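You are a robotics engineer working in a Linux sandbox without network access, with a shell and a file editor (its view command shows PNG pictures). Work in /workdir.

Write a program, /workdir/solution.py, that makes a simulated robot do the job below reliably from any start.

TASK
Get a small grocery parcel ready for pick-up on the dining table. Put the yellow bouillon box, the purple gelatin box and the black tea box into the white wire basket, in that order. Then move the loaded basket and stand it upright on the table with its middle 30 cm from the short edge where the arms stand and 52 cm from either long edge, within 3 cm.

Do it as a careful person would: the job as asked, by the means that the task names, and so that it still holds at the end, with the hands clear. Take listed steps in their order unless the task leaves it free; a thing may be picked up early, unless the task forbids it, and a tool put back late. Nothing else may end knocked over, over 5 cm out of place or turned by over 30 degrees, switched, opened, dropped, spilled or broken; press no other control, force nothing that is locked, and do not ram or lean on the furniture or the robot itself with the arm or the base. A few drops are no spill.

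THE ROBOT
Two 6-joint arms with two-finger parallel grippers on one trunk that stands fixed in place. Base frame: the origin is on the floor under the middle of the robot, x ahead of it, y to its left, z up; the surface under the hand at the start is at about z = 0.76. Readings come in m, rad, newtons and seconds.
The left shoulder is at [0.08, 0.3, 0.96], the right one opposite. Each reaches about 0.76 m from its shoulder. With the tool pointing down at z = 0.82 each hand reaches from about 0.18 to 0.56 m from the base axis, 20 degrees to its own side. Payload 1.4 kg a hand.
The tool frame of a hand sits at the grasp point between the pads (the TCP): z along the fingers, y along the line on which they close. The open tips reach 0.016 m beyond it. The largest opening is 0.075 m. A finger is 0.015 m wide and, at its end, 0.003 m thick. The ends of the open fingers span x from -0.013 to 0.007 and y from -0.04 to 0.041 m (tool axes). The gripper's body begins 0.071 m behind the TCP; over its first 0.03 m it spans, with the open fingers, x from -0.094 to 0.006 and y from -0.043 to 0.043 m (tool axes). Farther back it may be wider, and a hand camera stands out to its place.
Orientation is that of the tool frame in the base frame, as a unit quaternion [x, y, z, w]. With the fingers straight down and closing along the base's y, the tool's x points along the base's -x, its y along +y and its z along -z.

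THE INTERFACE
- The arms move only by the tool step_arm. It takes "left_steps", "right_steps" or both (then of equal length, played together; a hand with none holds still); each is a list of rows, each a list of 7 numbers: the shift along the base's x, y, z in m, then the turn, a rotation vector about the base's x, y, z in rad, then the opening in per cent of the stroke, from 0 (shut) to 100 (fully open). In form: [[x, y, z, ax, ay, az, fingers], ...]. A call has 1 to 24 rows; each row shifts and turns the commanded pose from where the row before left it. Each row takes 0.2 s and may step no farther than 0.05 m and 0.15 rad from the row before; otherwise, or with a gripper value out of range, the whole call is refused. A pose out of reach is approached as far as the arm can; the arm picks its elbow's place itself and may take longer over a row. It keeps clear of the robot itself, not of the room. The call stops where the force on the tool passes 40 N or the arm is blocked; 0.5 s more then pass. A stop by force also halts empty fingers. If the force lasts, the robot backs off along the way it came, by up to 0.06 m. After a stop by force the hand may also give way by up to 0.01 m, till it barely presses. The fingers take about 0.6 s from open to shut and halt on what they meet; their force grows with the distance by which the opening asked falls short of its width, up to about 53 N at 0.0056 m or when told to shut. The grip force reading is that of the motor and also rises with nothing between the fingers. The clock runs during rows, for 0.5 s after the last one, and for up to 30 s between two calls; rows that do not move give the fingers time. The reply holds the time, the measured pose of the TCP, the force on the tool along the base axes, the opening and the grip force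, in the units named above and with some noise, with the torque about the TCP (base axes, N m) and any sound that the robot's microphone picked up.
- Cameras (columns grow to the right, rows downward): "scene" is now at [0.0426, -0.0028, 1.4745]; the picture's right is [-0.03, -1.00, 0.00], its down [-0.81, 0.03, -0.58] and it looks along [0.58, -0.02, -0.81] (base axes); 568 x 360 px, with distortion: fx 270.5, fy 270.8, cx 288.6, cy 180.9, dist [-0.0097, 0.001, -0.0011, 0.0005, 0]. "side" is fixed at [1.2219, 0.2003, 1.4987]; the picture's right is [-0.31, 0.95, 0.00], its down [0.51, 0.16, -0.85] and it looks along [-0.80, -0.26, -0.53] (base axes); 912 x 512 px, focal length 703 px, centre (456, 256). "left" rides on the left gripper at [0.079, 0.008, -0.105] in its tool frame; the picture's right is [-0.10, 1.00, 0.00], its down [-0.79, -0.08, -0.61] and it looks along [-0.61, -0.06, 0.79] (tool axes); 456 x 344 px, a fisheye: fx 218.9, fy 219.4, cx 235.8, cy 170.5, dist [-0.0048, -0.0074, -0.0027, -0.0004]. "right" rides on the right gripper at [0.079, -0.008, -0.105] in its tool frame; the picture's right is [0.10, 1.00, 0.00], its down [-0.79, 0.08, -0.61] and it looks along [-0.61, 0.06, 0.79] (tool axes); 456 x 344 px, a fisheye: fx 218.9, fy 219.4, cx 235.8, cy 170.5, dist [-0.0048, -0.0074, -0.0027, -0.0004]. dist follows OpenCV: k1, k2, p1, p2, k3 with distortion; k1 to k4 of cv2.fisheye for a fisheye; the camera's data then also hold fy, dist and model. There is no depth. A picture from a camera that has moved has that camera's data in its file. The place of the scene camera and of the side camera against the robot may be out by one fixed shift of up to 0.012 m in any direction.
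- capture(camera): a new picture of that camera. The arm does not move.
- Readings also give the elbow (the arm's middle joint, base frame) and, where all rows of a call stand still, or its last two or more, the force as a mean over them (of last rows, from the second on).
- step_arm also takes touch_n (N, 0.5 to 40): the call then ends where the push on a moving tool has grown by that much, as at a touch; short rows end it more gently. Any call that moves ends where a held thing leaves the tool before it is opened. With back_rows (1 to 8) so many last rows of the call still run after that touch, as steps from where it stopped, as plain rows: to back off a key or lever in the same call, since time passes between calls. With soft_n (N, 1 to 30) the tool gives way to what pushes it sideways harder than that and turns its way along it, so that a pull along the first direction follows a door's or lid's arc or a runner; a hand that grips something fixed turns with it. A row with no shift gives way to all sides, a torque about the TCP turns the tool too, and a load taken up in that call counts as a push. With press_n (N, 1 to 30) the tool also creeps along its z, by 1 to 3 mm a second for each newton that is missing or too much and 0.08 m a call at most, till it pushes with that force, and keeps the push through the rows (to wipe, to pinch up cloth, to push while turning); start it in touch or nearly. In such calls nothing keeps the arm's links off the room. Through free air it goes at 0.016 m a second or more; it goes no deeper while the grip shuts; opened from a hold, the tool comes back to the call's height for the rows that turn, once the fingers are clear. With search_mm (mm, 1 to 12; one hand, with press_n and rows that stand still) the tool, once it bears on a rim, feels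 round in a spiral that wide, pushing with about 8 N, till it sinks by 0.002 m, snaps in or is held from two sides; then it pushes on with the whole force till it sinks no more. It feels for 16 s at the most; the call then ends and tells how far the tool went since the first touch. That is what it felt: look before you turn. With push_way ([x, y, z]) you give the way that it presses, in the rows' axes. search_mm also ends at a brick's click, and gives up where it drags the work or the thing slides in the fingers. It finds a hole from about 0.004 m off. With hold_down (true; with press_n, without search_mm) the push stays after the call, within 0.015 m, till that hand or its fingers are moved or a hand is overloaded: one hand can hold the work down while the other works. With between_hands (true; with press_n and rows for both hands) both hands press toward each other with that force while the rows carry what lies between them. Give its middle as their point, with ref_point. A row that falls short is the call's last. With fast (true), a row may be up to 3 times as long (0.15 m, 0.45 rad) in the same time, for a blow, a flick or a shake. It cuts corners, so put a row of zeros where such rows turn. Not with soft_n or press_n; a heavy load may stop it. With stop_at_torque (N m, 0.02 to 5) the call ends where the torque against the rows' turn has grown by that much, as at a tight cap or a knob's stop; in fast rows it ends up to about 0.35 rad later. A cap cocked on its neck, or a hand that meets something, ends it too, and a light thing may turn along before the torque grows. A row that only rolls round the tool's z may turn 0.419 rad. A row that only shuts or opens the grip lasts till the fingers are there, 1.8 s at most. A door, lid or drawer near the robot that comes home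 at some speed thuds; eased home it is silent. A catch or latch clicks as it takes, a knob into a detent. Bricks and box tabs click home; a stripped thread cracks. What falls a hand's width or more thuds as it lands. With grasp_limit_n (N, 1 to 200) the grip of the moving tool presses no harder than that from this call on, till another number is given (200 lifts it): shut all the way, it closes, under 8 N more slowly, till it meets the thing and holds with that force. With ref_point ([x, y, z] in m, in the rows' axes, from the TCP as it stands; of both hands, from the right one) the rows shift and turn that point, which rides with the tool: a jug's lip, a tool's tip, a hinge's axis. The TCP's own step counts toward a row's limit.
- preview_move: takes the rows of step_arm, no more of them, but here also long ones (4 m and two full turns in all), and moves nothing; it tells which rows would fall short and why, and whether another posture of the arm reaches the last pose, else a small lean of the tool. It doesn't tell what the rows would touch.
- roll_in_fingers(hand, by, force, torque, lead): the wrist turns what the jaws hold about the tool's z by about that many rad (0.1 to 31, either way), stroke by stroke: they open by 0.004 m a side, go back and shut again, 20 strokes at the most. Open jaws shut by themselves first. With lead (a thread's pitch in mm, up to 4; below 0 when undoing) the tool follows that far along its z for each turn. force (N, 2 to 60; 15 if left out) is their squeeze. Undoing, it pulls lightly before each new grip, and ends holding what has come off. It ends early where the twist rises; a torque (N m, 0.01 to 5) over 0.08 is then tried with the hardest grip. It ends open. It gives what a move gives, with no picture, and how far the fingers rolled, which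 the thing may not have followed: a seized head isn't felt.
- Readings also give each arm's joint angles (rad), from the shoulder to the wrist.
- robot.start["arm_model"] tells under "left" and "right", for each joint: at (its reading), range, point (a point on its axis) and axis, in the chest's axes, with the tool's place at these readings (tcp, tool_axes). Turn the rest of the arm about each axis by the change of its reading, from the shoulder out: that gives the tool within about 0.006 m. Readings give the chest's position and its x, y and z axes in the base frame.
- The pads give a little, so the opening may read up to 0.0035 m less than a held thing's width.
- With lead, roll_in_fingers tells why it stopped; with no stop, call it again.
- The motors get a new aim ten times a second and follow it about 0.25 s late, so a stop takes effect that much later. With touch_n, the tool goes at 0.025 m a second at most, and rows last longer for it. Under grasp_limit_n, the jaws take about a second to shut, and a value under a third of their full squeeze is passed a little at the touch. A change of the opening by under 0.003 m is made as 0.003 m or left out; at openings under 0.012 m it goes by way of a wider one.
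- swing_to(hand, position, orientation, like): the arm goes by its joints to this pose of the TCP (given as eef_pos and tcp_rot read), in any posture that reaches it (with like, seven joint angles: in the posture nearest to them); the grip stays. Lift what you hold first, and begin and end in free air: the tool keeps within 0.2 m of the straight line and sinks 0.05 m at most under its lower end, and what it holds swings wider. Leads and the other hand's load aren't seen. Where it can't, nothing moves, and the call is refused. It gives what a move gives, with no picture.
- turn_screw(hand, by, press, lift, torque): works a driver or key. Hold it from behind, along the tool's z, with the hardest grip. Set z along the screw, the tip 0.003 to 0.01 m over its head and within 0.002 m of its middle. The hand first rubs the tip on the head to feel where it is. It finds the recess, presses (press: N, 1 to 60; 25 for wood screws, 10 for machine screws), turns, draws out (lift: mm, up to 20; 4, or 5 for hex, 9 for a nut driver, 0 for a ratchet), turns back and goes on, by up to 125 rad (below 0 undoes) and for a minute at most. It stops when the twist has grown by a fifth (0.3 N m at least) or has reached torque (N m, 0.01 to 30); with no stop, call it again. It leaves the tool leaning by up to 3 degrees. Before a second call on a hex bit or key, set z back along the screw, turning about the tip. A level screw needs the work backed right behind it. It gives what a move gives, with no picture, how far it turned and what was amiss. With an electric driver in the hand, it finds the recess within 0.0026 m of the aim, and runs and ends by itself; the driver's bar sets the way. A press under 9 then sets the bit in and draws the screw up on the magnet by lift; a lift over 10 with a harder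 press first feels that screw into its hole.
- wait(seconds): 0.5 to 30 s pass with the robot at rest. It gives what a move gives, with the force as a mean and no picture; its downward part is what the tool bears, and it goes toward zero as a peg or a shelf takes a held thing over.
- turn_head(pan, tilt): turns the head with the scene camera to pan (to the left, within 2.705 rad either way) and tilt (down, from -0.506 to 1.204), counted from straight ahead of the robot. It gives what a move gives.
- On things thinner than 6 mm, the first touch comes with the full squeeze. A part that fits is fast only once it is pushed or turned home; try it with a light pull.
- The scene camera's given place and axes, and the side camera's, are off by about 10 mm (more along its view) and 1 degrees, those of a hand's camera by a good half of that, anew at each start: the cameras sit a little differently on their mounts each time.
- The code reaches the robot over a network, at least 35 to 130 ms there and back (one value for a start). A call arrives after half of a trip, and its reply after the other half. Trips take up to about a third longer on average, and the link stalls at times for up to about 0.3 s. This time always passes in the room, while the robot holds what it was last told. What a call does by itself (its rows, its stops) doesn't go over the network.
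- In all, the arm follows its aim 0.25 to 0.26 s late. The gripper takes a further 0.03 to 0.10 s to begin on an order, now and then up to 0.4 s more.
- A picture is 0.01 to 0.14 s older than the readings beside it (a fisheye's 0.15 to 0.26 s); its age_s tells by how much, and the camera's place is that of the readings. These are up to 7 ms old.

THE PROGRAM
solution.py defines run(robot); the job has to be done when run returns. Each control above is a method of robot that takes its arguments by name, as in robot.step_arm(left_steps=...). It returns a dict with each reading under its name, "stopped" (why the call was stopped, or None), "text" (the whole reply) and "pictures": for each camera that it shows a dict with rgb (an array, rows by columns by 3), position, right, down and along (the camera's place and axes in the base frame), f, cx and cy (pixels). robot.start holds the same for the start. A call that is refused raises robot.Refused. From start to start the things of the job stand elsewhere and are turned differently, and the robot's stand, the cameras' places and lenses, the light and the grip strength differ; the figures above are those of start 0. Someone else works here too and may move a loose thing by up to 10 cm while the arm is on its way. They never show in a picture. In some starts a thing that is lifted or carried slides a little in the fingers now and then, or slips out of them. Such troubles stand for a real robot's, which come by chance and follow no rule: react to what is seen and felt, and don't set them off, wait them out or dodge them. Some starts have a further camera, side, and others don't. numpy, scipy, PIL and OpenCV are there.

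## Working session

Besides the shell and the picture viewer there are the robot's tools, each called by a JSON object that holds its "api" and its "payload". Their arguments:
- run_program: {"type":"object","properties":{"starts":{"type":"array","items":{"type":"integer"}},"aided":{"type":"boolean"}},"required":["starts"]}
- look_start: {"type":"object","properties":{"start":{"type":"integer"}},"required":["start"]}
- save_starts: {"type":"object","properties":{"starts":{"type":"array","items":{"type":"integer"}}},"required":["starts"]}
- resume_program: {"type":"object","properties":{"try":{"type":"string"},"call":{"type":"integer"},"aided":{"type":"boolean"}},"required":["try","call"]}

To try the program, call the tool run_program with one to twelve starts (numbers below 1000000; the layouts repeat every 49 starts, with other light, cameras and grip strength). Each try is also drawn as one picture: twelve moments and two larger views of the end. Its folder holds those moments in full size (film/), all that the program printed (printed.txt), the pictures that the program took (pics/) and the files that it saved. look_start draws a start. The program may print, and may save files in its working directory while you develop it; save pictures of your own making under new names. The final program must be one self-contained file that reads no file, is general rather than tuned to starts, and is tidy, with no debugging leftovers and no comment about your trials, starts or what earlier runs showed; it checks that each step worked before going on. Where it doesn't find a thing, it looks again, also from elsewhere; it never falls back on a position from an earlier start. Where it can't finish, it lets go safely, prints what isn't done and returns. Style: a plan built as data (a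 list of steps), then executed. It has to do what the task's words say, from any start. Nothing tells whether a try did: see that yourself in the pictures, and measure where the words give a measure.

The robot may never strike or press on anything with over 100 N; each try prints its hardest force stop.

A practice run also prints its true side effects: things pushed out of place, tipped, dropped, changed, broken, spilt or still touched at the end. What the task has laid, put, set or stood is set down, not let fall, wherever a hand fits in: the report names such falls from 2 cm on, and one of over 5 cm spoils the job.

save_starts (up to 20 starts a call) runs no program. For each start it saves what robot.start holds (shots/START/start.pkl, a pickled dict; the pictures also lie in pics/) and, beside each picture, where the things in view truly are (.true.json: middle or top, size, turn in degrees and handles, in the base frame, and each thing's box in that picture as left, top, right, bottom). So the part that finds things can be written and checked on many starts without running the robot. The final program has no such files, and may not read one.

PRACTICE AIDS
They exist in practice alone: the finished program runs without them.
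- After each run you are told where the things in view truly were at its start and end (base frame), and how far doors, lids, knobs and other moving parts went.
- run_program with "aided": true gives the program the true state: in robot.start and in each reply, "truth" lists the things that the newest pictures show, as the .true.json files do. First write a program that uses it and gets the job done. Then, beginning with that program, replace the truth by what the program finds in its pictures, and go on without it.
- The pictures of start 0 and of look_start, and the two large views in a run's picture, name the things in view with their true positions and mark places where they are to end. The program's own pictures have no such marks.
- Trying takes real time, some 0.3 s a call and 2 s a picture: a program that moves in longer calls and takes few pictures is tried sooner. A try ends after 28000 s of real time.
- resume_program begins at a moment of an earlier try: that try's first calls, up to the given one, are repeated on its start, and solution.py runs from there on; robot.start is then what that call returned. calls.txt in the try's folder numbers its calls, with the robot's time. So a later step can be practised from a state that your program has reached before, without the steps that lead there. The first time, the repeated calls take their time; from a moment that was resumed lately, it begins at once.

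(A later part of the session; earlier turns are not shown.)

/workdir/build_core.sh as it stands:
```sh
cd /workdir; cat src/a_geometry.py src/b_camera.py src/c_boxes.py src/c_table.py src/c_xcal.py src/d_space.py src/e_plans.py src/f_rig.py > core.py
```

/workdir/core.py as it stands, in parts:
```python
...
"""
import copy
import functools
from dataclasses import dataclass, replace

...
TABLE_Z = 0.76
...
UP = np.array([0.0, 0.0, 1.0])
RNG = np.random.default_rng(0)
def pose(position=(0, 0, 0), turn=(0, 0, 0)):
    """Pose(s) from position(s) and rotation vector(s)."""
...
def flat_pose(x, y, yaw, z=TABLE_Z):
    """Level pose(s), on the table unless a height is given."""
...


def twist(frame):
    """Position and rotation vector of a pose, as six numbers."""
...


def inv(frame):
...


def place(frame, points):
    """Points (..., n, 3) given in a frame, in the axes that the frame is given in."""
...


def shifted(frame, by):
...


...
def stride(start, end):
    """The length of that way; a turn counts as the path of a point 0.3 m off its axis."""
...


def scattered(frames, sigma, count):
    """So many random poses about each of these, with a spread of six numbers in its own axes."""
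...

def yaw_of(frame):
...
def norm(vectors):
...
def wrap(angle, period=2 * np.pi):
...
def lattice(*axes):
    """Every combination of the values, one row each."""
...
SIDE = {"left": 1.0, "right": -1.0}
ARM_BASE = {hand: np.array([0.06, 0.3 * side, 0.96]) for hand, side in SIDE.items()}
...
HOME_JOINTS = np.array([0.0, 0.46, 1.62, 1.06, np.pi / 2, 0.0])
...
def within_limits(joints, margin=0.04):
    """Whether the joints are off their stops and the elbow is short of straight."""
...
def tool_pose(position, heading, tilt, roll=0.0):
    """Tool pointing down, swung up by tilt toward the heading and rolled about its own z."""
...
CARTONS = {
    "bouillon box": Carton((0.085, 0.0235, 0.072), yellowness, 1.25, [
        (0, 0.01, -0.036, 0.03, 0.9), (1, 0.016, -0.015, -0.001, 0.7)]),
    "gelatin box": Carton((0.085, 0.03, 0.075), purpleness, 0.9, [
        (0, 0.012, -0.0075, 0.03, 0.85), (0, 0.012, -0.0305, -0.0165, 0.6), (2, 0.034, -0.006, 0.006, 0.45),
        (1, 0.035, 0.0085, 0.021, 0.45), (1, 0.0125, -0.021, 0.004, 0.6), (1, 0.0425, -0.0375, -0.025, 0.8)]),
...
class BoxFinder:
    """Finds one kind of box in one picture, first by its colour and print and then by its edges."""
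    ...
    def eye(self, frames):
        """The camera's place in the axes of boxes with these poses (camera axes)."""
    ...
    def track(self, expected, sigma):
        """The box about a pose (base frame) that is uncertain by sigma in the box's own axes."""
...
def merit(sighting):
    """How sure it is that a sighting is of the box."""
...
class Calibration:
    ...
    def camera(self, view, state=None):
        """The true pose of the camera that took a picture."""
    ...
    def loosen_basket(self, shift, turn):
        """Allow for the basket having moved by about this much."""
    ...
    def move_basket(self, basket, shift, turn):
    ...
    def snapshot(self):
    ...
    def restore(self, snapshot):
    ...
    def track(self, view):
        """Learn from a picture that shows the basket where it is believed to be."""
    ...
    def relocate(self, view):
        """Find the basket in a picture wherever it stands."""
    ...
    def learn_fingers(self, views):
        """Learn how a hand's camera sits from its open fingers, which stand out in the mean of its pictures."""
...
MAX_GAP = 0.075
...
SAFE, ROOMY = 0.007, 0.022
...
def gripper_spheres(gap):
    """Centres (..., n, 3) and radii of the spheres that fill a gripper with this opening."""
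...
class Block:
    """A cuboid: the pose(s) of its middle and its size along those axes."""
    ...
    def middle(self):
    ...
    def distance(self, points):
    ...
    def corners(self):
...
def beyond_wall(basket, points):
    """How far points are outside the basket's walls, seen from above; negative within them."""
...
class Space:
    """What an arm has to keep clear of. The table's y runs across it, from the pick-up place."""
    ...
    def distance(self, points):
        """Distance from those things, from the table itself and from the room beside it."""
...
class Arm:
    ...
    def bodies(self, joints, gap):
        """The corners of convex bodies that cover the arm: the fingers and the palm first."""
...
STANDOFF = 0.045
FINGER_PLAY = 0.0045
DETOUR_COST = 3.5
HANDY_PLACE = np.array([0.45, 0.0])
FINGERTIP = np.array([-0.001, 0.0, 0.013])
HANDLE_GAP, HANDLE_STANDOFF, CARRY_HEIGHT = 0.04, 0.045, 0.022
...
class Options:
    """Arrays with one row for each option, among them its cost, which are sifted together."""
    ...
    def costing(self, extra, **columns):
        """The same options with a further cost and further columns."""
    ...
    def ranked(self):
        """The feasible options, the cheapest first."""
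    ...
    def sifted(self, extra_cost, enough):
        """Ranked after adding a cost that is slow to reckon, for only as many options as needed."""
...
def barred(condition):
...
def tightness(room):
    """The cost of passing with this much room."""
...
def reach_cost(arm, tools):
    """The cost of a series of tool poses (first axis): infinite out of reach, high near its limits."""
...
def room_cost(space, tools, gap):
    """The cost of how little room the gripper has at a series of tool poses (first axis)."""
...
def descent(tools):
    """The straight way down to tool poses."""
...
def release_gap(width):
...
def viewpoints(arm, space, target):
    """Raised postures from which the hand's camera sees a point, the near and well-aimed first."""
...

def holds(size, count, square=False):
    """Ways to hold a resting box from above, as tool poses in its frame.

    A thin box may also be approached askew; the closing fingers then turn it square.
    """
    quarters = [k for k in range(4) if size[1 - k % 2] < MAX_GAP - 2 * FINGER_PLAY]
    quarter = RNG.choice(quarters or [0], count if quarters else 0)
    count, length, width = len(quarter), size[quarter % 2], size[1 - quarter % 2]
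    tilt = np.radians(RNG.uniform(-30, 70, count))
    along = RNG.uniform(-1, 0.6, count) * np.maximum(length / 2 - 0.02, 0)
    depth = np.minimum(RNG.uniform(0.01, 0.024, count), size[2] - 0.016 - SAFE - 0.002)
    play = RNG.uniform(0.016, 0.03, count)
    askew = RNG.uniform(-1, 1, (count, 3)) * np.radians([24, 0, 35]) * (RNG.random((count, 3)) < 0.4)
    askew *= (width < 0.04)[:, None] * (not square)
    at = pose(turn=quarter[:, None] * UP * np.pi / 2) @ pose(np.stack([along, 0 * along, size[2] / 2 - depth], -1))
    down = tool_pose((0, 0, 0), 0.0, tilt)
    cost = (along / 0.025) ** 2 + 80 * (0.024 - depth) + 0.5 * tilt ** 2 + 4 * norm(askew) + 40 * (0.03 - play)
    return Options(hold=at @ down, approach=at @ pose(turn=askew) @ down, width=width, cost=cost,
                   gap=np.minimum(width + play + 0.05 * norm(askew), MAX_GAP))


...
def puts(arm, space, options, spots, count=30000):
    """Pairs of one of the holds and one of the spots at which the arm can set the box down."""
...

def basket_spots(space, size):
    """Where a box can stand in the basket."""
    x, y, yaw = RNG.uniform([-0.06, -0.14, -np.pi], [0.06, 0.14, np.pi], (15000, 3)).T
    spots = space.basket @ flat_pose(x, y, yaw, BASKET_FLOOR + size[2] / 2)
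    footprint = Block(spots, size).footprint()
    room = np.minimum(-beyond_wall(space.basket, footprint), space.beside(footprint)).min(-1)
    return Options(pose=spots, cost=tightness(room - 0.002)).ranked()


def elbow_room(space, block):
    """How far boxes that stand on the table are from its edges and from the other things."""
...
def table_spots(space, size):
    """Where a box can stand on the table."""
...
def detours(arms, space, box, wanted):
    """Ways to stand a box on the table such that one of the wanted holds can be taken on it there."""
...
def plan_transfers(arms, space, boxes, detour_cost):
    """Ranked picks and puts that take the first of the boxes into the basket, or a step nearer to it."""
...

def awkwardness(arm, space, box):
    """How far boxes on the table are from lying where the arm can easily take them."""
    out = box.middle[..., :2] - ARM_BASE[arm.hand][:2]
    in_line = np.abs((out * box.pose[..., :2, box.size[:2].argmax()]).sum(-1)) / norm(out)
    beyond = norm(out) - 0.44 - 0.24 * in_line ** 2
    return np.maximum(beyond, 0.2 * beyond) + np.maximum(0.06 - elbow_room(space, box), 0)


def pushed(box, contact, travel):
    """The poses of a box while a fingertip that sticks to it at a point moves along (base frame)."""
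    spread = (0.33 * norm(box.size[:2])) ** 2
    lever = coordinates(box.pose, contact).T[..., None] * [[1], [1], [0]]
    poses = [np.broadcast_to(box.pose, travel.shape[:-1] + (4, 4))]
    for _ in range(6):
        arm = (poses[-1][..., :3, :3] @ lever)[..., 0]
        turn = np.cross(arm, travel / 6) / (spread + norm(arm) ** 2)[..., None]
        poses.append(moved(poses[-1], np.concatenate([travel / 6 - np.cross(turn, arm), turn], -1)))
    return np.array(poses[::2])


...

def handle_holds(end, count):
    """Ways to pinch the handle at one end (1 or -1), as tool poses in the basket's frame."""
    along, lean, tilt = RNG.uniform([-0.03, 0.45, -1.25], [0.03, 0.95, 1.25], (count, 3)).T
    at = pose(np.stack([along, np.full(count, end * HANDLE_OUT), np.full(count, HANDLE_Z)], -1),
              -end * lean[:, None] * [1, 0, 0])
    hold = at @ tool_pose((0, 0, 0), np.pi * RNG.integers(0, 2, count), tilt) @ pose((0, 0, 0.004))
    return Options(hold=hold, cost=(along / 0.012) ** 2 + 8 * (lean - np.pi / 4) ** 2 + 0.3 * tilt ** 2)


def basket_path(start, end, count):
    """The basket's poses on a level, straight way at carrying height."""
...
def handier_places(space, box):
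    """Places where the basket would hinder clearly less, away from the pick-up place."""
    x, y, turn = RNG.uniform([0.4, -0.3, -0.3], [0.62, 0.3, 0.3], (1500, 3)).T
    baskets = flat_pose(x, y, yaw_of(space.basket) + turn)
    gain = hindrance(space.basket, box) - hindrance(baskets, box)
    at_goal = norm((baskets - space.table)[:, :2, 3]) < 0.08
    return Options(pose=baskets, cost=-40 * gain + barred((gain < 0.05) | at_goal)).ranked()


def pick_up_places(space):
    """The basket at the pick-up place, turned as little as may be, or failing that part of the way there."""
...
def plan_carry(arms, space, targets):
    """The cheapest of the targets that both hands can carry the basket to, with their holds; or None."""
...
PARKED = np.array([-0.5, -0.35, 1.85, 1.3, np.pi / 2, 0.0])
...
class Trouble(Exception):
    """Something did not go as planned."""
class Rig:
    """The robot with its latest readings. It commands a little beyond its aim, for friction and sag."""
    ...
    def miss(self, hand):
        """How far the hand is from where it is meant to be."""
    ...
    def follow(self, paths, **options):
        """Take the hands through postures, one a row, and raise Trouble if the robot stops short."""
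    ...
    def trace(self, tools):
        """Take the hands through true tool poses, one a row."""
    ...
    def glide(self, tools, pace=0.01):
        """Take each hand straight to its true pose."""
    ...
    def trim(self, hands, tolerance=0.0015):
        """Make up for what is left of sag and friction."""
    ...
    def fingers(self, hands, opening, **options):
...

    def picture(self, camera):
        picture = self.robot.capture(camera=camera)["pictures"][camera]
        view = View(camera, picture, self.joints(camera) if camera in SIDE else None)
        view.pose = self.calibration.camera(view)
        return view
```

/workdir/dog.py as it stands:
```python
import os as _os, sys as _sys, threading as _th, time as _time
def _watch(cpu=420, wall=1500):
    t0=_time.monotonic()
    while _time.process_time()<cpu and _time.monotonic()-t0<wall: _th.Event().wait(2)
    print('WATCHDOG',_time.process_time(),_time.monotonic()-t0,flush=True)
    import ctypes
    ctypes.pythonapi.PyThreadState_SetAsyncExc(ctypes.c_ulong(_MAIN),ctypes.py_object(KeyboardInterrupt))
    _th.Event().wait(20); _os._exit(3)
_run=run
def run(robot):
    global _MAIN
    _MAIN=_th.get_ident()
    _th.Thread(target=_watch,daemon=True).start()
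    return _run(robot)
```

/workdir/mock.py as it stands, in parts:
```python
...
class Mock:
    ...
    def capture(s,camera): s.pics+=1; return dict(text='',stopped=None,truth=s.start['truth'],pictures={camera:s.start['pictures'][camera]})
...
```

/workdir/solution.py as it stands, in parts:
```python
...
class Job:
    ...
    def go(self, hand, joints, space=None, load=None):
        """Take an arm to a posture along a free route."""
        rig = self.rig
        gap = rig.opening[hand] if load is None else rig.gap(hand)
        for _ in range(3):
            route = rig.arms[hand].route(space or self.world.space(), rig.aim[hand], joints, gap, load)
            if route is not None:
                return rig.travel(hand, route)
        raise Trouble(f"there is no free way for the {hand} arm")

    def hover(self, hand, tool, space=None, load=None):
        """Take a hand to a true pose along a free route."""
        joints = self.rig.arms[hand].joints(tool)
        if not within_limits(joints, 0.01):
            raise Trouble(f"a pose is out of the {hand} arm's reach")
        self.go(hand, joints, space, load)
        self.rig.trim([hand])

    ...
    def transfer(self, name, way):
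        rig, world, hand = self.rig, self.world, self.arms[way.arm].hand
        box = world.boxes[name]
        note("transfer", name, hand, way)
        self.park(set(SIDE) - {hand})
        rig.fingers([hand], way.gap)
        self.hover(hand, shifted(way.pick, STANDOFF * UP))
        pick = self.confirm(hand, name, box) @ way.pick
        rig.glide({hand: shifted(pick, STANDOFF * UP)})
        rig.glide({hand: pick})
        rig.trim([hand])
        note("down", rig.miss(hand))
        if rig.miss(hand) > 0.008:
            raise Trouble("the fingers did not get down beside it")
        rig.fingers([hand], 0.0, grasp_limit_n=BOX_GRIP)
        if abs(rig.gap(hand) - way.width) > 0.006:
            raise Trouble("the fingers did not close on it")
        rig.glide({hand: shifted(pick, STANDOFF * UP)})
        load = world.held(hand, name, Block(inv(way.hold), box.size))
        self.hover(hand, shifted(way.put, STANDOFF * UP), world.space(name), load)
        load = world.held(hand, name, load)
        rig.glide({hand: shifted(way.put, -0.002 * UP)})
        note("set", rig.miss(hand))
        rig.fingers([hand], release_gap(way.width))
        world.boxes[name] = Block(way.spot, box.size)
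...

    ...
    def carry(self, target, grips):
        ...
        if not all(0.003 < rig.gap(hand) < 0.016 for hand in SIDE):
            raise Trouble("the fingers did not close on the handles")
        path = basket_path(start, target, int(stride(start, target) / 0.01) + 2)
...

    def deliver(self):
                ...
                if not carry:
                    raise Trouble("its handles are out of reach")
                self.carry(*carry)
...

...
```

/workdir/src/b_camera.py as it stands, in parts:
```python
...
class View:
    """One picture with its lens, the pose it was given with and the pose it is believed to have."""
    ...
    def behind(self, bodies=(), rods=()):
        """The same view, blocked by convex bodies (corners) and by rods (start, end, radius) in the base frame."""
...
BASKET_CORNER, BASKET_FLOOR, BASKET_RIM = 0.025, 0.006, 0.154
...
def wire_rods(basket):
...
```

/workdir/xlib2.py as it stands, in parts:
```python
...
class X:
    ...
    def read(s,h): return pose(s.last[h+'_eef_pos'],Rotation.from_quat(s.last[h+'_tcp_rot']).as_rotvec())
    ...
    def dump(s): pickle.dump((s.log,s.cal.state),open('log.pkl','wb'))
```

```bash
cd /workdir; cp src/e_plans.py /tmp/e_plans_old.py; python3 - <<'E'
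s=open('src/e_plans.py').read()
a=s.index('def pushed('); b=s.index('def handle_holds(')
s=s[:a]+'''def drags(arm, space, box, count=20000):
    """Ways to draw a box along the table with the shut fingertips on its top, so that it is easier to take."""
    out = box.middle - ARM_BASE[arm.hand]
    bearing = np.arctan2(out[1], out[0])
    course, length, heading, tilt, roll = RNG.uniform([-1.4, 0.03, -0.5, 0, -1.7], [1.4, 0.15, 0.5, 1.15, 1.7], (count, 5)).T
    way = -flat_pose(0, 0, bearing + course)[:, :3, 0]
    tippy = (np.abs(way @ box.pose[:3, :3]) * 0.8 * box.size[2] > box.size).any(1)
    tool = tool_pose(box.middle + box.size[2] / 2 * UP - 0.003 * way, bearing + heading, tilt, roll) @ pose(-FINGERTIP)
    travel = np.linspace(0, 1, 4)[:, None, None] * length[:, None] * way
    touching = np.array([shifted(tool, step) for step in travel])
    tools = np.concatenate([descent(tool)[:1], touching, descent(touching[-1])[:1]])
    options = Options(tools=tools.swapaxes(0, 1), travel=travel.swapaxes(0, 1),
                      cost=barred(tippy) + reach_cost(arm, np.concatenate([tools, shifted(touching, -DRAG_DEPTH * UP)]))
                      + 0.5 * course ** 2 + 0.3 * roll ** 2).ranked()

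    def cost(part):
        boxes = shifted(np.broadcast_to(box.pose, part.travel.shape[:2] + (4, 4)), part.travel)
        after = Block(boxes[:, -1], box.size)
        gain = awkwardness(arm, space, box) - awkwardness(arm, space, after)
        rubs = elbow_room(space, Block(boxes, box.size)).min(1) < min(elbow_room(space, box) - 0.001, ROOMY)
        centres, radii = gripper_spheres(0.0)
        room = box.distance(place(part.tools[:, 1], centres)) - radii
        fouls = room[:, centres[:, 2] < 0.01].min(-1) < 0.002
        return (room_cost(space, part.tools.swapaxes(0, 1), 0.0) + tightness(elbow_room(space, after)) - 60 * gain
                + barred(rubs | fouls | (gain < 0.01)))

    return options.sifted(cost, 400)


'''+s[b:]
s=s.replace("FINGERTIP = np.array([-0.001, 0.0, 0.013])","FINGERTIP, DRAG_DEPTH = np.array([-0.001, 0.0, 0.014]), 0.015")
s=s.replace("RNG.uniform(-30, 70, count)","RNG.uniform(-30, 64, count)")
s=s.replace('''def awkwardness(''','''def new_puts(arm, space, load, wanted):
    """Ways to set down a held box as near as may be to a wanted spot: in the basket, or failing that on the table."""
    spots = basket_spots(space, load.size, scattered(wanted, [0.008, 0.008, 0, 0, 0, 0.08], 1000))
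    spots = spots + table_spots(space, load.size).costing(30)
    turn = np.abs(wrap(yaw_of(spots.pose) - yaw_of(wanted)))
    spots = spots.costing(60 * norm((spots.pose - wanted)[:, :2, 3]) + 2 * np.minimum(turn, 1))
    lean = np.linspace(-0.25, 0.25, 11)
    options = Options(hold=pose(turn=lean[:, None] * [0, 1, 0]) @ inv(load.pose), cost=12 * np.abs(lean),
                      width=np.full(len(lean), load.size[1]))
    return puts(arm, space, options.ranked(), spots.ranked()[:400]) + puts(arm, space, options, spots)


def awkwardness(''').replace("    return puts(arm, space, options.ranked(), spots.ranked()[:400]) + puts(arm, space, options, spots)","    return (puts(arm, space, options, spots.ranked()[:400], 4000) + puts(arm, space, options, spots)).ranked()")
s=s.replace('''def basket_spots(space, size):
    """Where a box can stand in the basket."""''','''def basket_spots(space, size, also=np.zeros((0, 4, 4))):
    """Where a box can stand in the basket."""''').replace("    spots = space.basket @ flat_pose(x, y, yaw, BASKET_FLOOR + size[2] / 2)\n","    spots = np.vstack([space.basket @ flat_pose(x, y, yaw, BASKET_FLOOR + size[2] / 2), also])\n")
a=s.index('def holds('); b=s.index('    tilt = np.radians(RNG')
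s=s[:a]+'''def holds(size, count, square=False):
    """Ways to hold a resting box from above across its width (y), as tool poses in its frame.

    A thin box may also be approached askew; the closing fingers then turn it square.
    """
    length, width, height = size
    count *= width < MAX_GAP - 2 * FINGER_PLAY
'''+s[b:]
s=s.replace("np.maximum(length / 2 - 0.02, 0)","max(length / 2 - 0.02, 0)").replace("size[2] - 0.016 - SAFE - 0.002)","height - 0.016 - SAFE - 0.002)")
s=s.replace("askew *= (width < 0.04)[:, None] * (not square)","askew *= width < 0.04 and not square")
s=s.replace("at = pose(turn=quarter[:, None] * UP * np.pi / 2) @ pose(np.stack([along, 0 * along, size[2] / 2 - depth], -1))","at = flat_pose(0, 0, np.pi * RNG.integers(0, 2, count), 0) @ flat_pose(along, 0, 0, height / 2 - depth)")
s=s.replace("@ down, width=width, cost=cost,","@ down, width=np.full(count, width), cost=cost,")
s=s.replace("gain < 0.05) | at_goal","gain < 0.07) | at_goal")
s=s.replace("box.pose[..., :2, box.size[:2].argmax()]","box.pose[..., :2, 0]")
open('src/e_plans.py','w').write(s)

s=open('src/f_rig.py').read()
s=s[:s.index('    def picture(')]+'''    def lower(self, hands, most):
        """Lower what the hands hold in small steps until it bears, so that they no longer follow."""
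        for _ in range(int(most / 0.006)):
            aims = {hand: self.arms[hand].tool(self.aim[hand]) for hand in hands}
            if all((self.tool(hand) - aims[hand])[2, 3] > 0.004 for hand in hands):
                return
            self.glide({hand: shifted(aims[hand], -0.006 * UP) for hand in hands}, 0.004)

    def picture(self, camera):
        """A new view, blocked where the arms are in it."""
        picture = self.robot.capture(camera=camera)["pictures"][camera]
        view = View(camera, picture, self.joints(camera) if camera in SIDE else None)
        view.pose = self.calibration.camera(view)
        return view.behind([body for hand, arm in self.arms.items()
                            for body in arm.bodies(self.joints(hand), self.gap(hand))[:3 if hand == camera else None]])

'''
open('src/f_rig.py','w').write(s)
E
cat > src/g_world.py <<'E'

# ---------------------------------------------------------------------------- what is where

# How a box can rest: upright, upside down, flat or on end. Each turns its carton's axes into a block's.
STANCES = pose(turn=np.pi / 2 * np.array([(0, 0, 0), (2, 0, 0), (1, 0, 0), (0, 1, 0)]))
SURE = 0.2
# How uncertain a box's pose is before a look, in its own axes.
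ROUGHLY = np.array([0.01, 0.01, 0, 0, 0, 0.12])
CLOSELY = np.array([0.006, 0.006, 0, 0, 0, 0.035])
IN_HAND = np.array([0.012, 0.001, 0.012, 0.01, 0.12, 0.01])


@dataclass
class Box(Block):
    """One of the grocery boxes as a block with x along its length and z up, when it rests."""
    stance: np.ndarray


def resting_box(name, stance, basket, x, y, yaw):
    """A box, or many, resting on the table or on the basket's floor."""
    size = np.abs(stance[:3, :3]) @ CARTONS[name].size
    frames = flat_pose(x, y, yaw, TABLE_Z + size[2] / 2)
    inside = beyond_wall(basket, frames[..., None, :3, 3]) < 0
    return Box(shifted(frames, inside * BASKET_FLOOR * UP), size, stance)


class World:
    """What the pictures have shown: the table, the basket, the boxes in it and the boxes elsewhere."""

    def __init__(self, rig):
        self.rig, self.calibration = rig, rig.calibration
        self.table, self.loose, self.packed = np.eye(4), {}, {}

    @property
    def basket(self):
        return self.calibration.basket()

    @property
    def boxes(self):
        return self.loose | {name: replace(box, pose=self.basket @ box.pose) for name, box in self.packed.items()}

    def space(self, *without):
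        return Space(self.table, self.basket, [box for name, box in self.boxes.items() if name not in without])

    def forget(self, name):
        self.loose.pop(name, None)
        self.packed.pop(name, None)

    def note(self, name, box):
        self.forget(name)
        if beyond_wall(self.basket, box.middle[None])[0] < 0:
            self.packed[name] = replace(box, pose=inv(self.basket) @ box.pose)
        else:
            self.loose[name] = box

    def look(self, camera):
        """Take a picture and follow the basket in it. The view, and whether it showed the basket."""
        view = self.rig.picture(camera)
        self.calibration.loosen_basket(0.001, 0.003)
        clear = view.behind([box.corners() for box in self.boxes.values()])
        seen = self.calibration.track(clear) or camera == "scene" and self.calibration.relocate(clear)
        view.pose = self.calibration.camera(view)
        return view.behind(rods=wire_rods(self.basket)), seen

    def finder(self, view, name):
        others = [box.corners() for other, box in self.boxes.items() if other != name]
        return BoxFinder(view.behind(others), CARTONS[name])

    def sight(self, view, name, box, sigma):
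        """The pose of a box that is expected about there, or None if the view does not show it there."""
        turned = np.abs(box.stance[:3, :3].T)
        sighting = self.finder(view, name).track(box.pose @ box.stance, np.r_[turned @ sigma[:3], turned @ sigma[3:]])
        return view.pose @ sighting.pose @ inv(box.stance) if merit(sighting) > SURE else None

    def rest(self, name, stance, frame):
        self.note(name, resting_box(name, stance, self.basket, frame[0, 3], frame[1, 3], yaw_of(frame)))

    def confirm(self, view, name, sigma=ROUGHLY):
        """Whether a box is seen about where it was. A distant view only corrects what is clearly off."""
        box = self.boxes.get(name)
        found = None if box is None else self.sight(view, name, box, sigma)
        if found is not None and (view.camera in SIDE or stride(box.pose, found) > 0.015):
            self.rest(name, box.stance, found)
        return found is not None

    def search(self, view, name):
        """Whether a box is seen anywhere, resting in any way."""
        finder, found = self.finder(view, name), []
        for number, stance in enumerate(STANCES):
            yaws = np.radians(np.arange(0, 180 if number < 2 else 360, 15))
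            places = lattice(np.arange(0.2, 1.0, 0.011), np.arange(-0.7, 0.7, 0.011), yaws)
            turned = np.abs(stance[:3, :3].T)
            sighting = finder.search(resting_box(name, stance, self.basket, *places.T).pose @ stance,
                                     np.r_[turned @ ROUGHLY[:3], turned @ ROUGHLY[3:]])
            found.append((merit(sighting) * (0.85 if number else 1), number, view.pose @ sighting.pose @ inv(stance)))
            if found[0][0] > 1.6 * SURE:
                break
        sureness, number, frame = max(found)
        needed = SURE if view.camera in SIDE else 1.5 * SURE if name in self.boxes else 0.7 * SURE
        if sureness > needed:
            self.rest(name, STANCES[number], frame)
        return sureness > needed

    def find(self, view, name):
        return self.confirm(view, name) or self.search(view, name)

E
cat > src/h_job.py <<'E'

# ---------------------------------------------------------------------------- the job

BOX_GRIP, HANDLE_GRIP = 16, 30
RAISED_Z = 0.965
# Points on the table at which to look for what has not been found.
LOOKOUTS = lattice([0.45, 0.65], [0.0, -0.3, 0.3], [TABLE_Z])


def nearer_hand(point):
    return min(SIDE, key=lambda hand: norm(point - ARM_BASE[hand]))


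class Job:
    """The actions that the plan's steps name. Each returns True once it has seen that its goal holds."""

    def __init__(self, robot):
        self.rig = Rig(robot)
        self.world = World(self.rig)
        self.arms = list(self.rig.arms.values())
        self.views, self.detours, self.shifts = [], [], 0

    # Getting about

    def route(self, hand, joints, space, load):
        rig = self.rig
        if not within_limits(joints, 0.01):
            raise Trouble(f"a pose is out of the {hand} arm's reach")
        gap = rig.opening[hand] if load is None else rig.gap(hand)
        for _ in range(3):
            route = rig.arms[hand].route(space, rig.aim[hand], joints, gap, load)
            if route is not None:
                return route
        raise Trouble(f"there is no free way for the {hand} arm")

    def go(self, hand, joints):
        self.rig.travel(hand, self.route(hand, joints, self.world.space(), None))

    def approach(self, hand, tool, all_is_well, load=None):
        """Take a hand to a true pose, checking shortly before it and there; False if a check fails."""
        arm = self.rig.arms[hand]
        route = self.route(hand, arm.joints(tool), self.world.space(), load)
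        way = np.vstack([np.linspace(start, end, 20) for start, end in zip(route, route[1:])])
        far = np.flatnonzero(norm(arm.tool(way)[:, :3, 3] - tool[:3, 3]) > 0.11)
        if len(far):
            leg = far[-1] // 20 + 1
            self.rig.travel(hand, [*route[:leg], way[far[-1]]])
            route = [way[far[-1]], *route[leg:]]
            if not all_is_well(False):
                return False
        self.rig.travel(hand, route, 0.02)
        self.rig.trim([hand])
        return all_is_well(True)

    def park(self, hands=SIDE):
        for hand in hands:
            if norm(self.rig.aim[hand] - PARKED) > 0.01:
                self.go(hand, PARKED)

    def look_at(self, point):
        """Look at a point with the nearer hand's camera, from above everything on the table."""
        hand = nearer_hand(point)
        self.park(set(SIDE) - {hand})
        options = viewpoints(self.rig.arms[hand], self.world.space(), point)
        if not len(options):
            raise Trouble("a place cannot be looked at from close by")
        self.go(hand, options.costing(0.7 * norm(options.joints - HOME_JOINTS) + RNG.random(len(options))).ranked().joints[0])
        return self.world.look(hand)

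    # Learning the scene

    def clear_view(self):
        rig = self.rig
        rig.glide({hand: shifted(rig.tool(hand), max(RAISED_Z - rig.tool(hand)[2, 3], 0) * UP) for hand in SIDE}, 0.03)
        for hand in SIDE:
            rig.travel(hand, [rig.aim[hand], PARKED], 0.04)
        return max(map(rig.miss, SIDE)) < 0.03

    def find_basket(self):
        rig = self.rig
        if rig.calibration.relocate(rig.picture("scene")):
            return True
        rig.calibration.move_basket(flat_pose(*HANDY_PLACE, 0), 0.2, 1.0)
        return any(rig.calibration.relocate(self.look_at(point)[0]) for point in LOOKOUTS)

    def calibrate(self, hand):
        """Look at the basket from postures that differ widely; it must not have moved meanwhile."""
        rig, calibration = self.rig, self.rig.calibration
        self.park()
        self.world.look("scene")
        before, views, seen = calibration.snapshot(), [], 0
        joints = viewpoints(rig.arms[hand], self.world.space(), self.world.basket[:3, 3] + 0.08 * UP).joints
        tools = rig.arms[hand].tool(joints)
        joints, chosen = joints[(tools[:, 2, 3] > 1.0) & (np.abs(tools[:, 1, 3]) < 0.45)], [PARKED]
        for _ in range(7):
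            chosen.append(joints[norm(joints[:, None] - np.array(chosen)).min(1).argmax()])
        for _ in chosen[1:]:
            rig.travel(hand, [rig.aim[hand], chosen.pop(1 + norm(chosen[1:] - rig.aim[hand]).argmin())], 0.04)
            views.append(rig.picture(hand))
            seen += calibration.track(views[-1])
        rig.travel(hand, [rig.aim[hand], PARKED], 0.04)
        if seen < 4 or not calibration.track(rig.picture("scene")):
            calibration.restore(before)
            raise Trouble("the basket was not seen in the same place throughout")
        calibration.learn_fingers(views)
        self.views += views
        return True

    def find_table(self):
        for view in self.views:
            view.pose = self.rig.calibration.camera(view)
        table = find_table([self.world.look("scene")[0], *self.views], self.world.basket)
        if table is None:
            self.views += [self.look_at(point)[0] for point in LOOKOUTS[1:3]]
            return False
        self.world.table = table
        return True

    def locate(self, name):
        """Find a box from close by: where it is believed to be, or else anywhere."""
        world = self.world
        believed = [world.boxes[name].middle] * 2 if name in world.boxes else []
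        if not any(world.find(self.look_at(point)[0], name) for point in [*believed, *LOOKOUTS]):
            raise Trouble(f"the {name} is nowhere to be seen")

    def survey(self):
        """With the arms out of the way, bring the places of the basket and the boxes up to date."""
        world = self.world
        self.park()
        view, basket_seen = world.look("scene")
        if not basket_seen and not self.look_at(world.basket[:3, 3] + 0.08 * UP)[1]:
            raise Trouble("the basket is not to be seen")
        seen = {name for name in CARTONS if world.confirm(view, name)}
        for name in CARTONS:
            if name not in seen:
                world.search(view, name)
                self.locate(name)

    # Packing

    def pack(self, name):
        """Do the most useful thing toward having a box in the basket."""
        world = self.world
        self.survey()
        if name in world.packed:
            return True
        self.locate(name)
        waiting = [name, *(other for other in world.loose if other != name)]
        box = world.boxes[name]
        ways = plan_transfers(self.arms, world.space(*waiting), [world.boxes[each] for each in waiting],
                              DETOUR_COST + 5 * self.detours.count(name))
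        if not len(ways) or ways.cost[0] > 4 + 2 * len(waiting) + 3 * self.shifts:
            space = world.space(*world.packed)
            carry = plan_carry(self.arms, space, handier_places(space, box))
            if carry:
                self.shifts += 1
                return self.carry(*carry)
        if len(ways):
            self.detours += [name] * int(ways.detour[0])
            return self.transfer(name, ways[0])
        options = [drags(arm, world.space(name), box) for arm in self.arms]
        number = np.argmin([each.cost.min(initial=np.inf) for each in options])
        if not len(options[number]):
            raise Trouble("it can be neither taken nor drawn nearer")
        return self.drag(self.arms[number].hand, name, options[number][0])

    def reach_for(self, hand, name, tool):
        """Bring a hand to a pose planned over a box. The box's small shift and turn since then."""
        world = self.world
        box, basket = world.boxes[name], world.basket

        def unmoved(there):
            view = world.look("scene")[0]
            seen = world.confirm(world.look(hand)[0], name, CLOSELY) or not there and world.confirm(view, name)
            return seen and stride(box.pose, world.boxes[name].pose) < 0.018 and stride(basket, world.basket) < 0.012

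        self.park(set(SIDE) - {hand})
        if not self.approach(hand, tool, unmoved):
            raise Trouble("things are not seen where they were")
        return world.boxes[name].pose @ inv(box.pose)

    def transfer(self, name, way):
        """Pick a box up and set it down at its spot."""
        rig, world, hand = self.rig, self.world, self.arms[way.arm].hand
        spot = inv(world.basket) @ way.spot
        rig.fingers([hand], way.gap)
        pick = self.reach_for(hand, name, shifted(way.pick, STANDOFF * UP)) @ way.pick
        rig.glide({hand: shifted(pick, STANDOFF * UP)})
        rig.trim([hand])
        rig.glide({hand: pick})
        rig.trim([hand])
        if rig.miss(hand) > 0.007:
            raise Trouble("the fingers did not get down beside it")
        rig.fingers([hand], 0.0, grasp_limit_n=BOX_GRIP)
        if abs(rig.gap(hand) - way.width) > 0.006:
            raise Trouble("the fingers did not close on it")
        load = replace(world.boxes[name], pose=inv(way.hold))
        rig.glide({hand: shifted(pick, STANDOFF * UP)})
        world.forget(name)
        self.set_down(hand, name, load, way, spot)

    def set_down(self, hand, name, load, way, spot):
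        """Take a held box to its spot (basket frame), planning anew if it slides or the basket moves."""
        rig, world = self.rig, self.world
        basket = world.basket

        def as_planned(_):
            nonlocal load
            if rig.gap(hand) < load.size[1] - 0.008:
                raise Trouble("it has slipped out of the fingers")
            world.look("scene")
            view, tool = world.look(hand)[0], rig.tool(hand)
            found = world.sight(view, name, replace(load, pose=tool @ load.pose), IN_HAND)
            slid = found is not None and stride(tool @ load.pose, found) > 0.016
            if slid:
                load = replace(load, pose=inv(tool) @ found)
            return not slid and stride(basket, world.basket) < 0.007

        for attempt in range(5):
            if (attempt or as_planned(False)) and self.approach(hand, shifted(way.put, STANDOFF * UP), as_planned, load):
                break
            basket = world.basket
            ways = new_puts(rig.arms[hand], world.space(), load, basket @ spot)
            if not len(ways):
                raise Trouble("there is no place to set it down")
            way = ways[0]
        else:
            raise Trouble("things keep moving")
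        rig.glide({hand: way.put})
        rig.lower([hand], 0.03)
        rig.fingers([hand], release_gap(way.width))
        world.rest(name, load.stance, way.spot)
        rig.glide({hand: shifted(way.put, STANDOFF * UP)})
        world.confirm(world.look(hand)[0], name, CLOSELY)

    def drag(self, hand, name, way):
        """Draw a box along the table, pressing lightly on its top."""
        rig, world = self.rig, self.world
        rig.fingers([hand], 0.0, grasp_limit_n=BOX_GRIP)
        above, touch, *_, end, clear = self.reach_for(hand, name, way.tools[0]) @ way.tools
        rig.glide({hand: shifted(touch, 0.002 * UP)})
        rig.trim([hand])
        onward = (end - touch)[:3, 3] / stride(touch, end)
        rig.glide({hand: shifted(touch, DRAG_DEPTH * (0.8 * onward - UP))}, 0.005)
        rig.glide({hand: shifted(end, DRAG_DEPTH * (0.8 * onward - UP))}, 0.005)
        box = world.boxes[name]
        world.note(name, replace(box, pose=shifted(box.pose, way.travel[-1])))
        rig.glide({hand: clear})
        rig.fingers([hand], MAX_GAP / 2)

    # Moving the basket

    def deliver(self):
        world = self.world
        self.survey()
        if norm((world.basket - world.table)[:2, 3]) < 0.014:
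            return True
        space = world.space(*world.packed)
        carry = plan_carry(self.arms, space, pick_up_places(space))
        if not carry:
            raise Trouble("its handles are out of reach")
        return self.carry(*carry)

    def carry(self, target, grips):
        """Carry the basket by both handles, low over the table, and stand it down."""
        rig, world = self.rig, self.world
        start, back = world.basket, pose((0, 0, -HANDLE_STANDOFF))

        def holding(basket):
            return {hand: basket @ grips[hand].hold for hand in SIDE}

        def unmoved(_):
            seen = [world.look(camera)[1] for camera in ("scene", hand)]
            return any(seen) and stride(start, world.basket) < 0.012

        self.park()
        rig.fingers(SIDE, HANDLE_GAP)
        for hand, tool in holding(start).items():
            if not self.approach(hand, tool @ back, unmoved):
                raise Trouble("the basket is not seen where it was")
        start = world.basket
        rig.glide({hand: tool @ back for hand, tool in holding(start).items()})
        rig.glide(holding(start))
        rig.trim(SIDE)
        rig.fingers(SIDE, 0.0, grasp_limit_n=HANDLE_GRIP)
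        if not all(0.003 < rig.gap(hand) < 0.016 for hand in SIDE):
            raise Trouble("the fingers did not close on the handles")
        path = basket_path(start, target, int(stride(start, target) / 0.01) + 2)
        rig.glide(holding(path[0]), 0.005)
        rig.trim(SIDE, 0.004)
        rig.trace(holding(path))
        rig.glide(holding(shifted(target, -0.003 * UP)), 0.004)
        rig.trim(SIDE, 0.004)
        rig.lower(SIDE, 0.018)
        rig.fingers(SIDE, HANDLE_GAP)
        rig.calibration.move_basket(target, 0.008, 0.02)
        rig.glide({hand: tool @ back for hand, tool in holding(target).items()})
        world.look("scene")

    # Ending

    def withdraw(self):
        self.park()
        return max(map(self.rig.miss, SIDE)) < 0.03

    def let_go(self):
        """Stand down what the hands still hold, open them and draw them back from it."""
        rig = self.rig
        shut = [hand for hand in SIDE if rig.opening[hand] == 0]
        holding = [hand for hand in shut if rig.gap(hand) > 0.003]
        if holding:
            with contextlib.suppress(Trouble):
                rig.lower(holding, 0.25)
        for hand in shut:
            with contextlib.suppress(Trouble):
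                rig.fingers([hand], max(release_gap(rig.gap(hand)), HANDLE_GAP))
                rig.glide({hand: rig.tool(hand) @ pose((0, 0, -0.035))})
        self.world.look("scene")


@dataclass
class Step:
    """A goal, and the action of the job that is repeated until the goal is seen to hold."""
    goal: str
    action: Callable
    arguments: tuple = ()
    attempts: int = 3


PACKING = [Step(f"the {name} in the basket", Job.pack, (name,), 12) for name in CARTONS]
DELIVERY = Step("the basket at the pick-up place", Job.deliver, (), 8)
PLAN = [
    Step("the arms out of the way", Job.clear_view),
    Step("the basket found", Job.find_basket),
    *(Step(f"the {hand} arm calibrated", Job.calibrate, (hand,)) for hand in SIDE),
    Step("the table's edges found", Job.find_table),
    *PACKING,
    DELIVERY,
    Step("the hands clear", Job.withdraw),
]


def perform(job, step):
    """Work at a step until its goal holds; False if the attempts run out first."""
    for _ in range(step.attempts):
        try:
            if step.action(job, *step.arguments):
                return True
        except (Trouble, job.rig.robot.Refused) as trouble:
            print(f"{step.goal}: {trouble}")
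            job.let_go()
    return False


def run(robot):
    job = Job(robot)
    for number, step in enumerate(PLAN):
        if not perform(job, step):
            perform(job, PLAN[-1])
            print("Not done:", "; ".join(rest.goal for rest in PLAN[number:-1] or [step]))
            return
    print("Done: the three boxes are in the basket, and it stands at the pick-up place.")
E
sed -i 's/^import copy$/import contextlib\nimport copy/; s/^from dataclasses import/from collections.abc import Callable\nfrom dataclasses import/' src/a_geometry.py
cat > build.sh <<'E'
cd /workdir; cat src/a_geometry.py src/b_camera.py src/c_boxes.py src/c_table.py src/c_xcal.py src/d_space.py src/e_plans.py src/f_rig.py src/g_world.py src/h_job.py > core.py
if [ "$1" = final ]; then cp core.py solution.py; else cat core.py spy.py dog.py > solution.py; fi
E
cp build.sh build_core.sh
cat > spy.py <<'E'

import pickle, traceback, time as _t
TRUE=dict(zip(CARTONS,['bouillon box','box of gelatin','box of black tea']))
class Spy:
    def __init__(s,robot): s.r=robot; s.start=robot.start; s.log=[('start',None,robot.start)]; s.T={t['name']:t for t in robot.start.get('truth',[])}; s.Refused=robot.Refused; s.states={}; s.job=None; s.notes=open('notes.txt','w')
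    def __getattr__(s,name):
        def f(**k):
            r=getattr(s.r,name)(**k); s.log.append((name,k,r))
            if name=='capture':
                for t in r.get('truth',[]): s.T[t['name']]=t
                if s.job: s.states[len(s.log)-1]=s.job.rig.calibration.state.copy()
            for l in r['text'].split('\n'):
                if 'heard' in l or 'reach' in l: say('  !',l[:100])
            return r
        return f
SPY=[None]
def log_(*a): print(len(SPY[0].log)-1,*a,file=SPY[0].notes,flush=True)
def say(*a): log_(*a); print(len(SPY[0].log)-1,*a)
def xy(T): return f'({T[0,3]:.3f},{T[1,3]:.3f},{T[2,3]:.3f},{np.degrees(yaw_of(T)):.0f})'
def tr(n): t=SPY[0].T.get(TRUE.get(n,n)); return '' if not t else f"true({t['centre'][0]},{t['centre'][1]},{t['centre'][2]},{t['yaw']:.0f}) t{t.get('tilt',0)}"
def wrapm(cls,name,after=None,before=None):
    old=getattr(cls,name)
    def f(s,*a,**k):
        if before: before(s,*a)
        r=old(s,*a,**k)
        if after: after(s,r,*a)
        return r
    setattr(cls,name,f)
LAST=[None]
wrapm(BoxFinder,'track',lambda s,r,*a:LAST.__setitem__(0,r))
wrapm(BoxFinder,'search',lambda s,r,*a:log_('    search',s.view.camera,f'q{merit(r):.2f}',xy(s.view.pose@r.pose)))
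wrapm(World,'sight',lambda s,r,v,n,b,sg:log_('  sight',v.camera,n[:3],'held' if sg is IN_HAND else '',f'q{merit(LAST[0]):.2f} l{LAST[0].likeness:.2f} s{LAST[0].share:.2f} v{LAST[0].shown:.2f}','exp',xy(b.pose),'got',xy(v.pose@LAST[0].pose),'' if r is None else f'd{1000*stride(b.pose,r):.0f}',tr(n),'FAIL'*(r is None)))
wrapm(World,'search',lambda s,r,v,n:log_('  SEARCH',v.camera,n[:3],r,xy(s.boxes[n].pose) if r else '',np.round(s.boxes[n].size,3) if r else '',tr(n)))
wrapm(World,'look',lambda s,r,c:log_(' look',c,r[1],xy(s.basket),tr('freezer basket')))
wrapm(Calibration,'relocate',lambda s,r,v:log_(' relocate',r,xy(s.basket())))
wrapm(Job,'transfer',lambda s,r,n,w:log_('put',xy(w.spot),tr(n)),lambda s,n,w:log_('TRANSFER',n[:3],s.arms[w.arm].hand,f"c{w.cost:.1f}{' detour' if w.detour else ''} tilt {np.degrees(np.arccos(-w.put[2,2])):.0f} askew",np.degrees(twist(inv(w.hold)@w.approach)[3:]).round(),xy(w.spot)))
wrapm(Job,'drag',None,lambda s,h,n,w:log_('DRAG',n[:3],h,np.round(w.travel[-1],3),f'tilt {np.degrees(np.arccos(-w.tools[0][2,2])):.0f}'))
wrapm(Job,'carry',None,lambda s,t,g:log_('CARRY',xy(s.world.basket),xy(t),[round(float(x.cost),1) for x in g.values()]))
wrapm(Job,'let_go',None,lambda s:log_('TROUBLE',_sys.exc_info()[1]))
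wrapm(Rig,'fingers',lambda s,r,h,o:log_('   fingers',[(x[0],s.gap(x),round(1000*s.miss(x),1)) for x in h]))
wrapm(Rig,'lower',lambda s,r,h,m:log_('   lowered',[round(1000*(s.tool(x)-s.arms[x].tool(s.aim[x]))[2,3],1) for x in h]),lambda s,h,m:log_('   lower',[round(1000*(s.tool(x)-s.arms[x].tool(s.aim[x]))[2,3],1) for x in h]))
wrapm(Job,'__init__',lambda s,r,robot:setattr(robot,'job',s))
_new_puts=new_puts
def new_puts(*a):
    r=_new_puts(*a); log_('NEWPUT',r.cost[:1],xy(a[3]),xy(r.spot[0]) if len(r) else ''); return r
_plain=run
def run(robot):
    spy=SPY[0]=Spy(robot)
    try: _plain(spy)
    except BaseException: traceback.print_exc(); log_('CRASH',traceback.format_exc()); raise
    finally:
        w=spy.job.world; say('table',xy(w.table),'basket',xy(w.basket),'packed',[n[:3] for n in w.packed],f'cpu {_t.process_time():.0f}')
        pickle.dump((spy.log,spy.job.rig.calibration.state),open('log.pkl','wb')); pickle.dump(spy.states,open('states.pkl','wb'))
E
sed -i 's/cpu=420, wall=1500/cpu=700, wall=2400/' dog.py
sh build.sh; python3 -m pyflakes core.py 2>&1 | head; python3 -c "import solution"
```

```text
python3.13: No module named pyflakes
```

```bash
cd /workdir; ls; wc -l src/*.py spy.py dog.py; cat build.sh
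```

```text
aid1.py
aid2.py
bp.npy
build.sh
build_aid.sh
build_core.sh
common.py
core.py
dog.py
draw.py
ds.py
e1.py
e1_full.py
e2.py
e3.py
e4.py
fing.pkl
fitbasket.py
fitbasket2.py
fiterr.py
fiterr2.py
fithand.py
hand.pkl
kin.py
m1.py
mock.py
mont.py
p1.py
p2.py
p3.py
pics
runs
shots
solution.py
spy.py
src
start0
summ.py
t1.py
t10.py
t11.py
t12.py
t13.py
t14.py
t15.py
t16.py
t17.py
t18.py
t19.py
t2.py
t20.py
t3.py
t4.py
t5.py
t6.py
t7.py
t8.py
t9.py
tex.pkl
v
vis.py
xlib.py
xlib2.py
  180 src/a_geometry.py
  262 src/b_camera.py
  161 src/c_boxes.py
   32 src/c_table.py
  128 src/c_xcal.py
  198 src/d_space.py
  325 src/e_plans.py
  114 src/f_rig.py
  106 src/g_world.py
  362 src/h_job.py
   53 spy.py
   14 dog.py
 1935 total
cd /workdir; cat src/a_geometry.py src/b_camera.py src/c_boxes.py src/c_table.py src/c_xcal.py src/d_space.py src/e_plans.py src/f_rig.py src/g_world.py src/h_job.py > core.py
if [ "$1" = final ]; then cp core.py solution.py; else cat core.py spy.py dog.py > solution.py; fi
```

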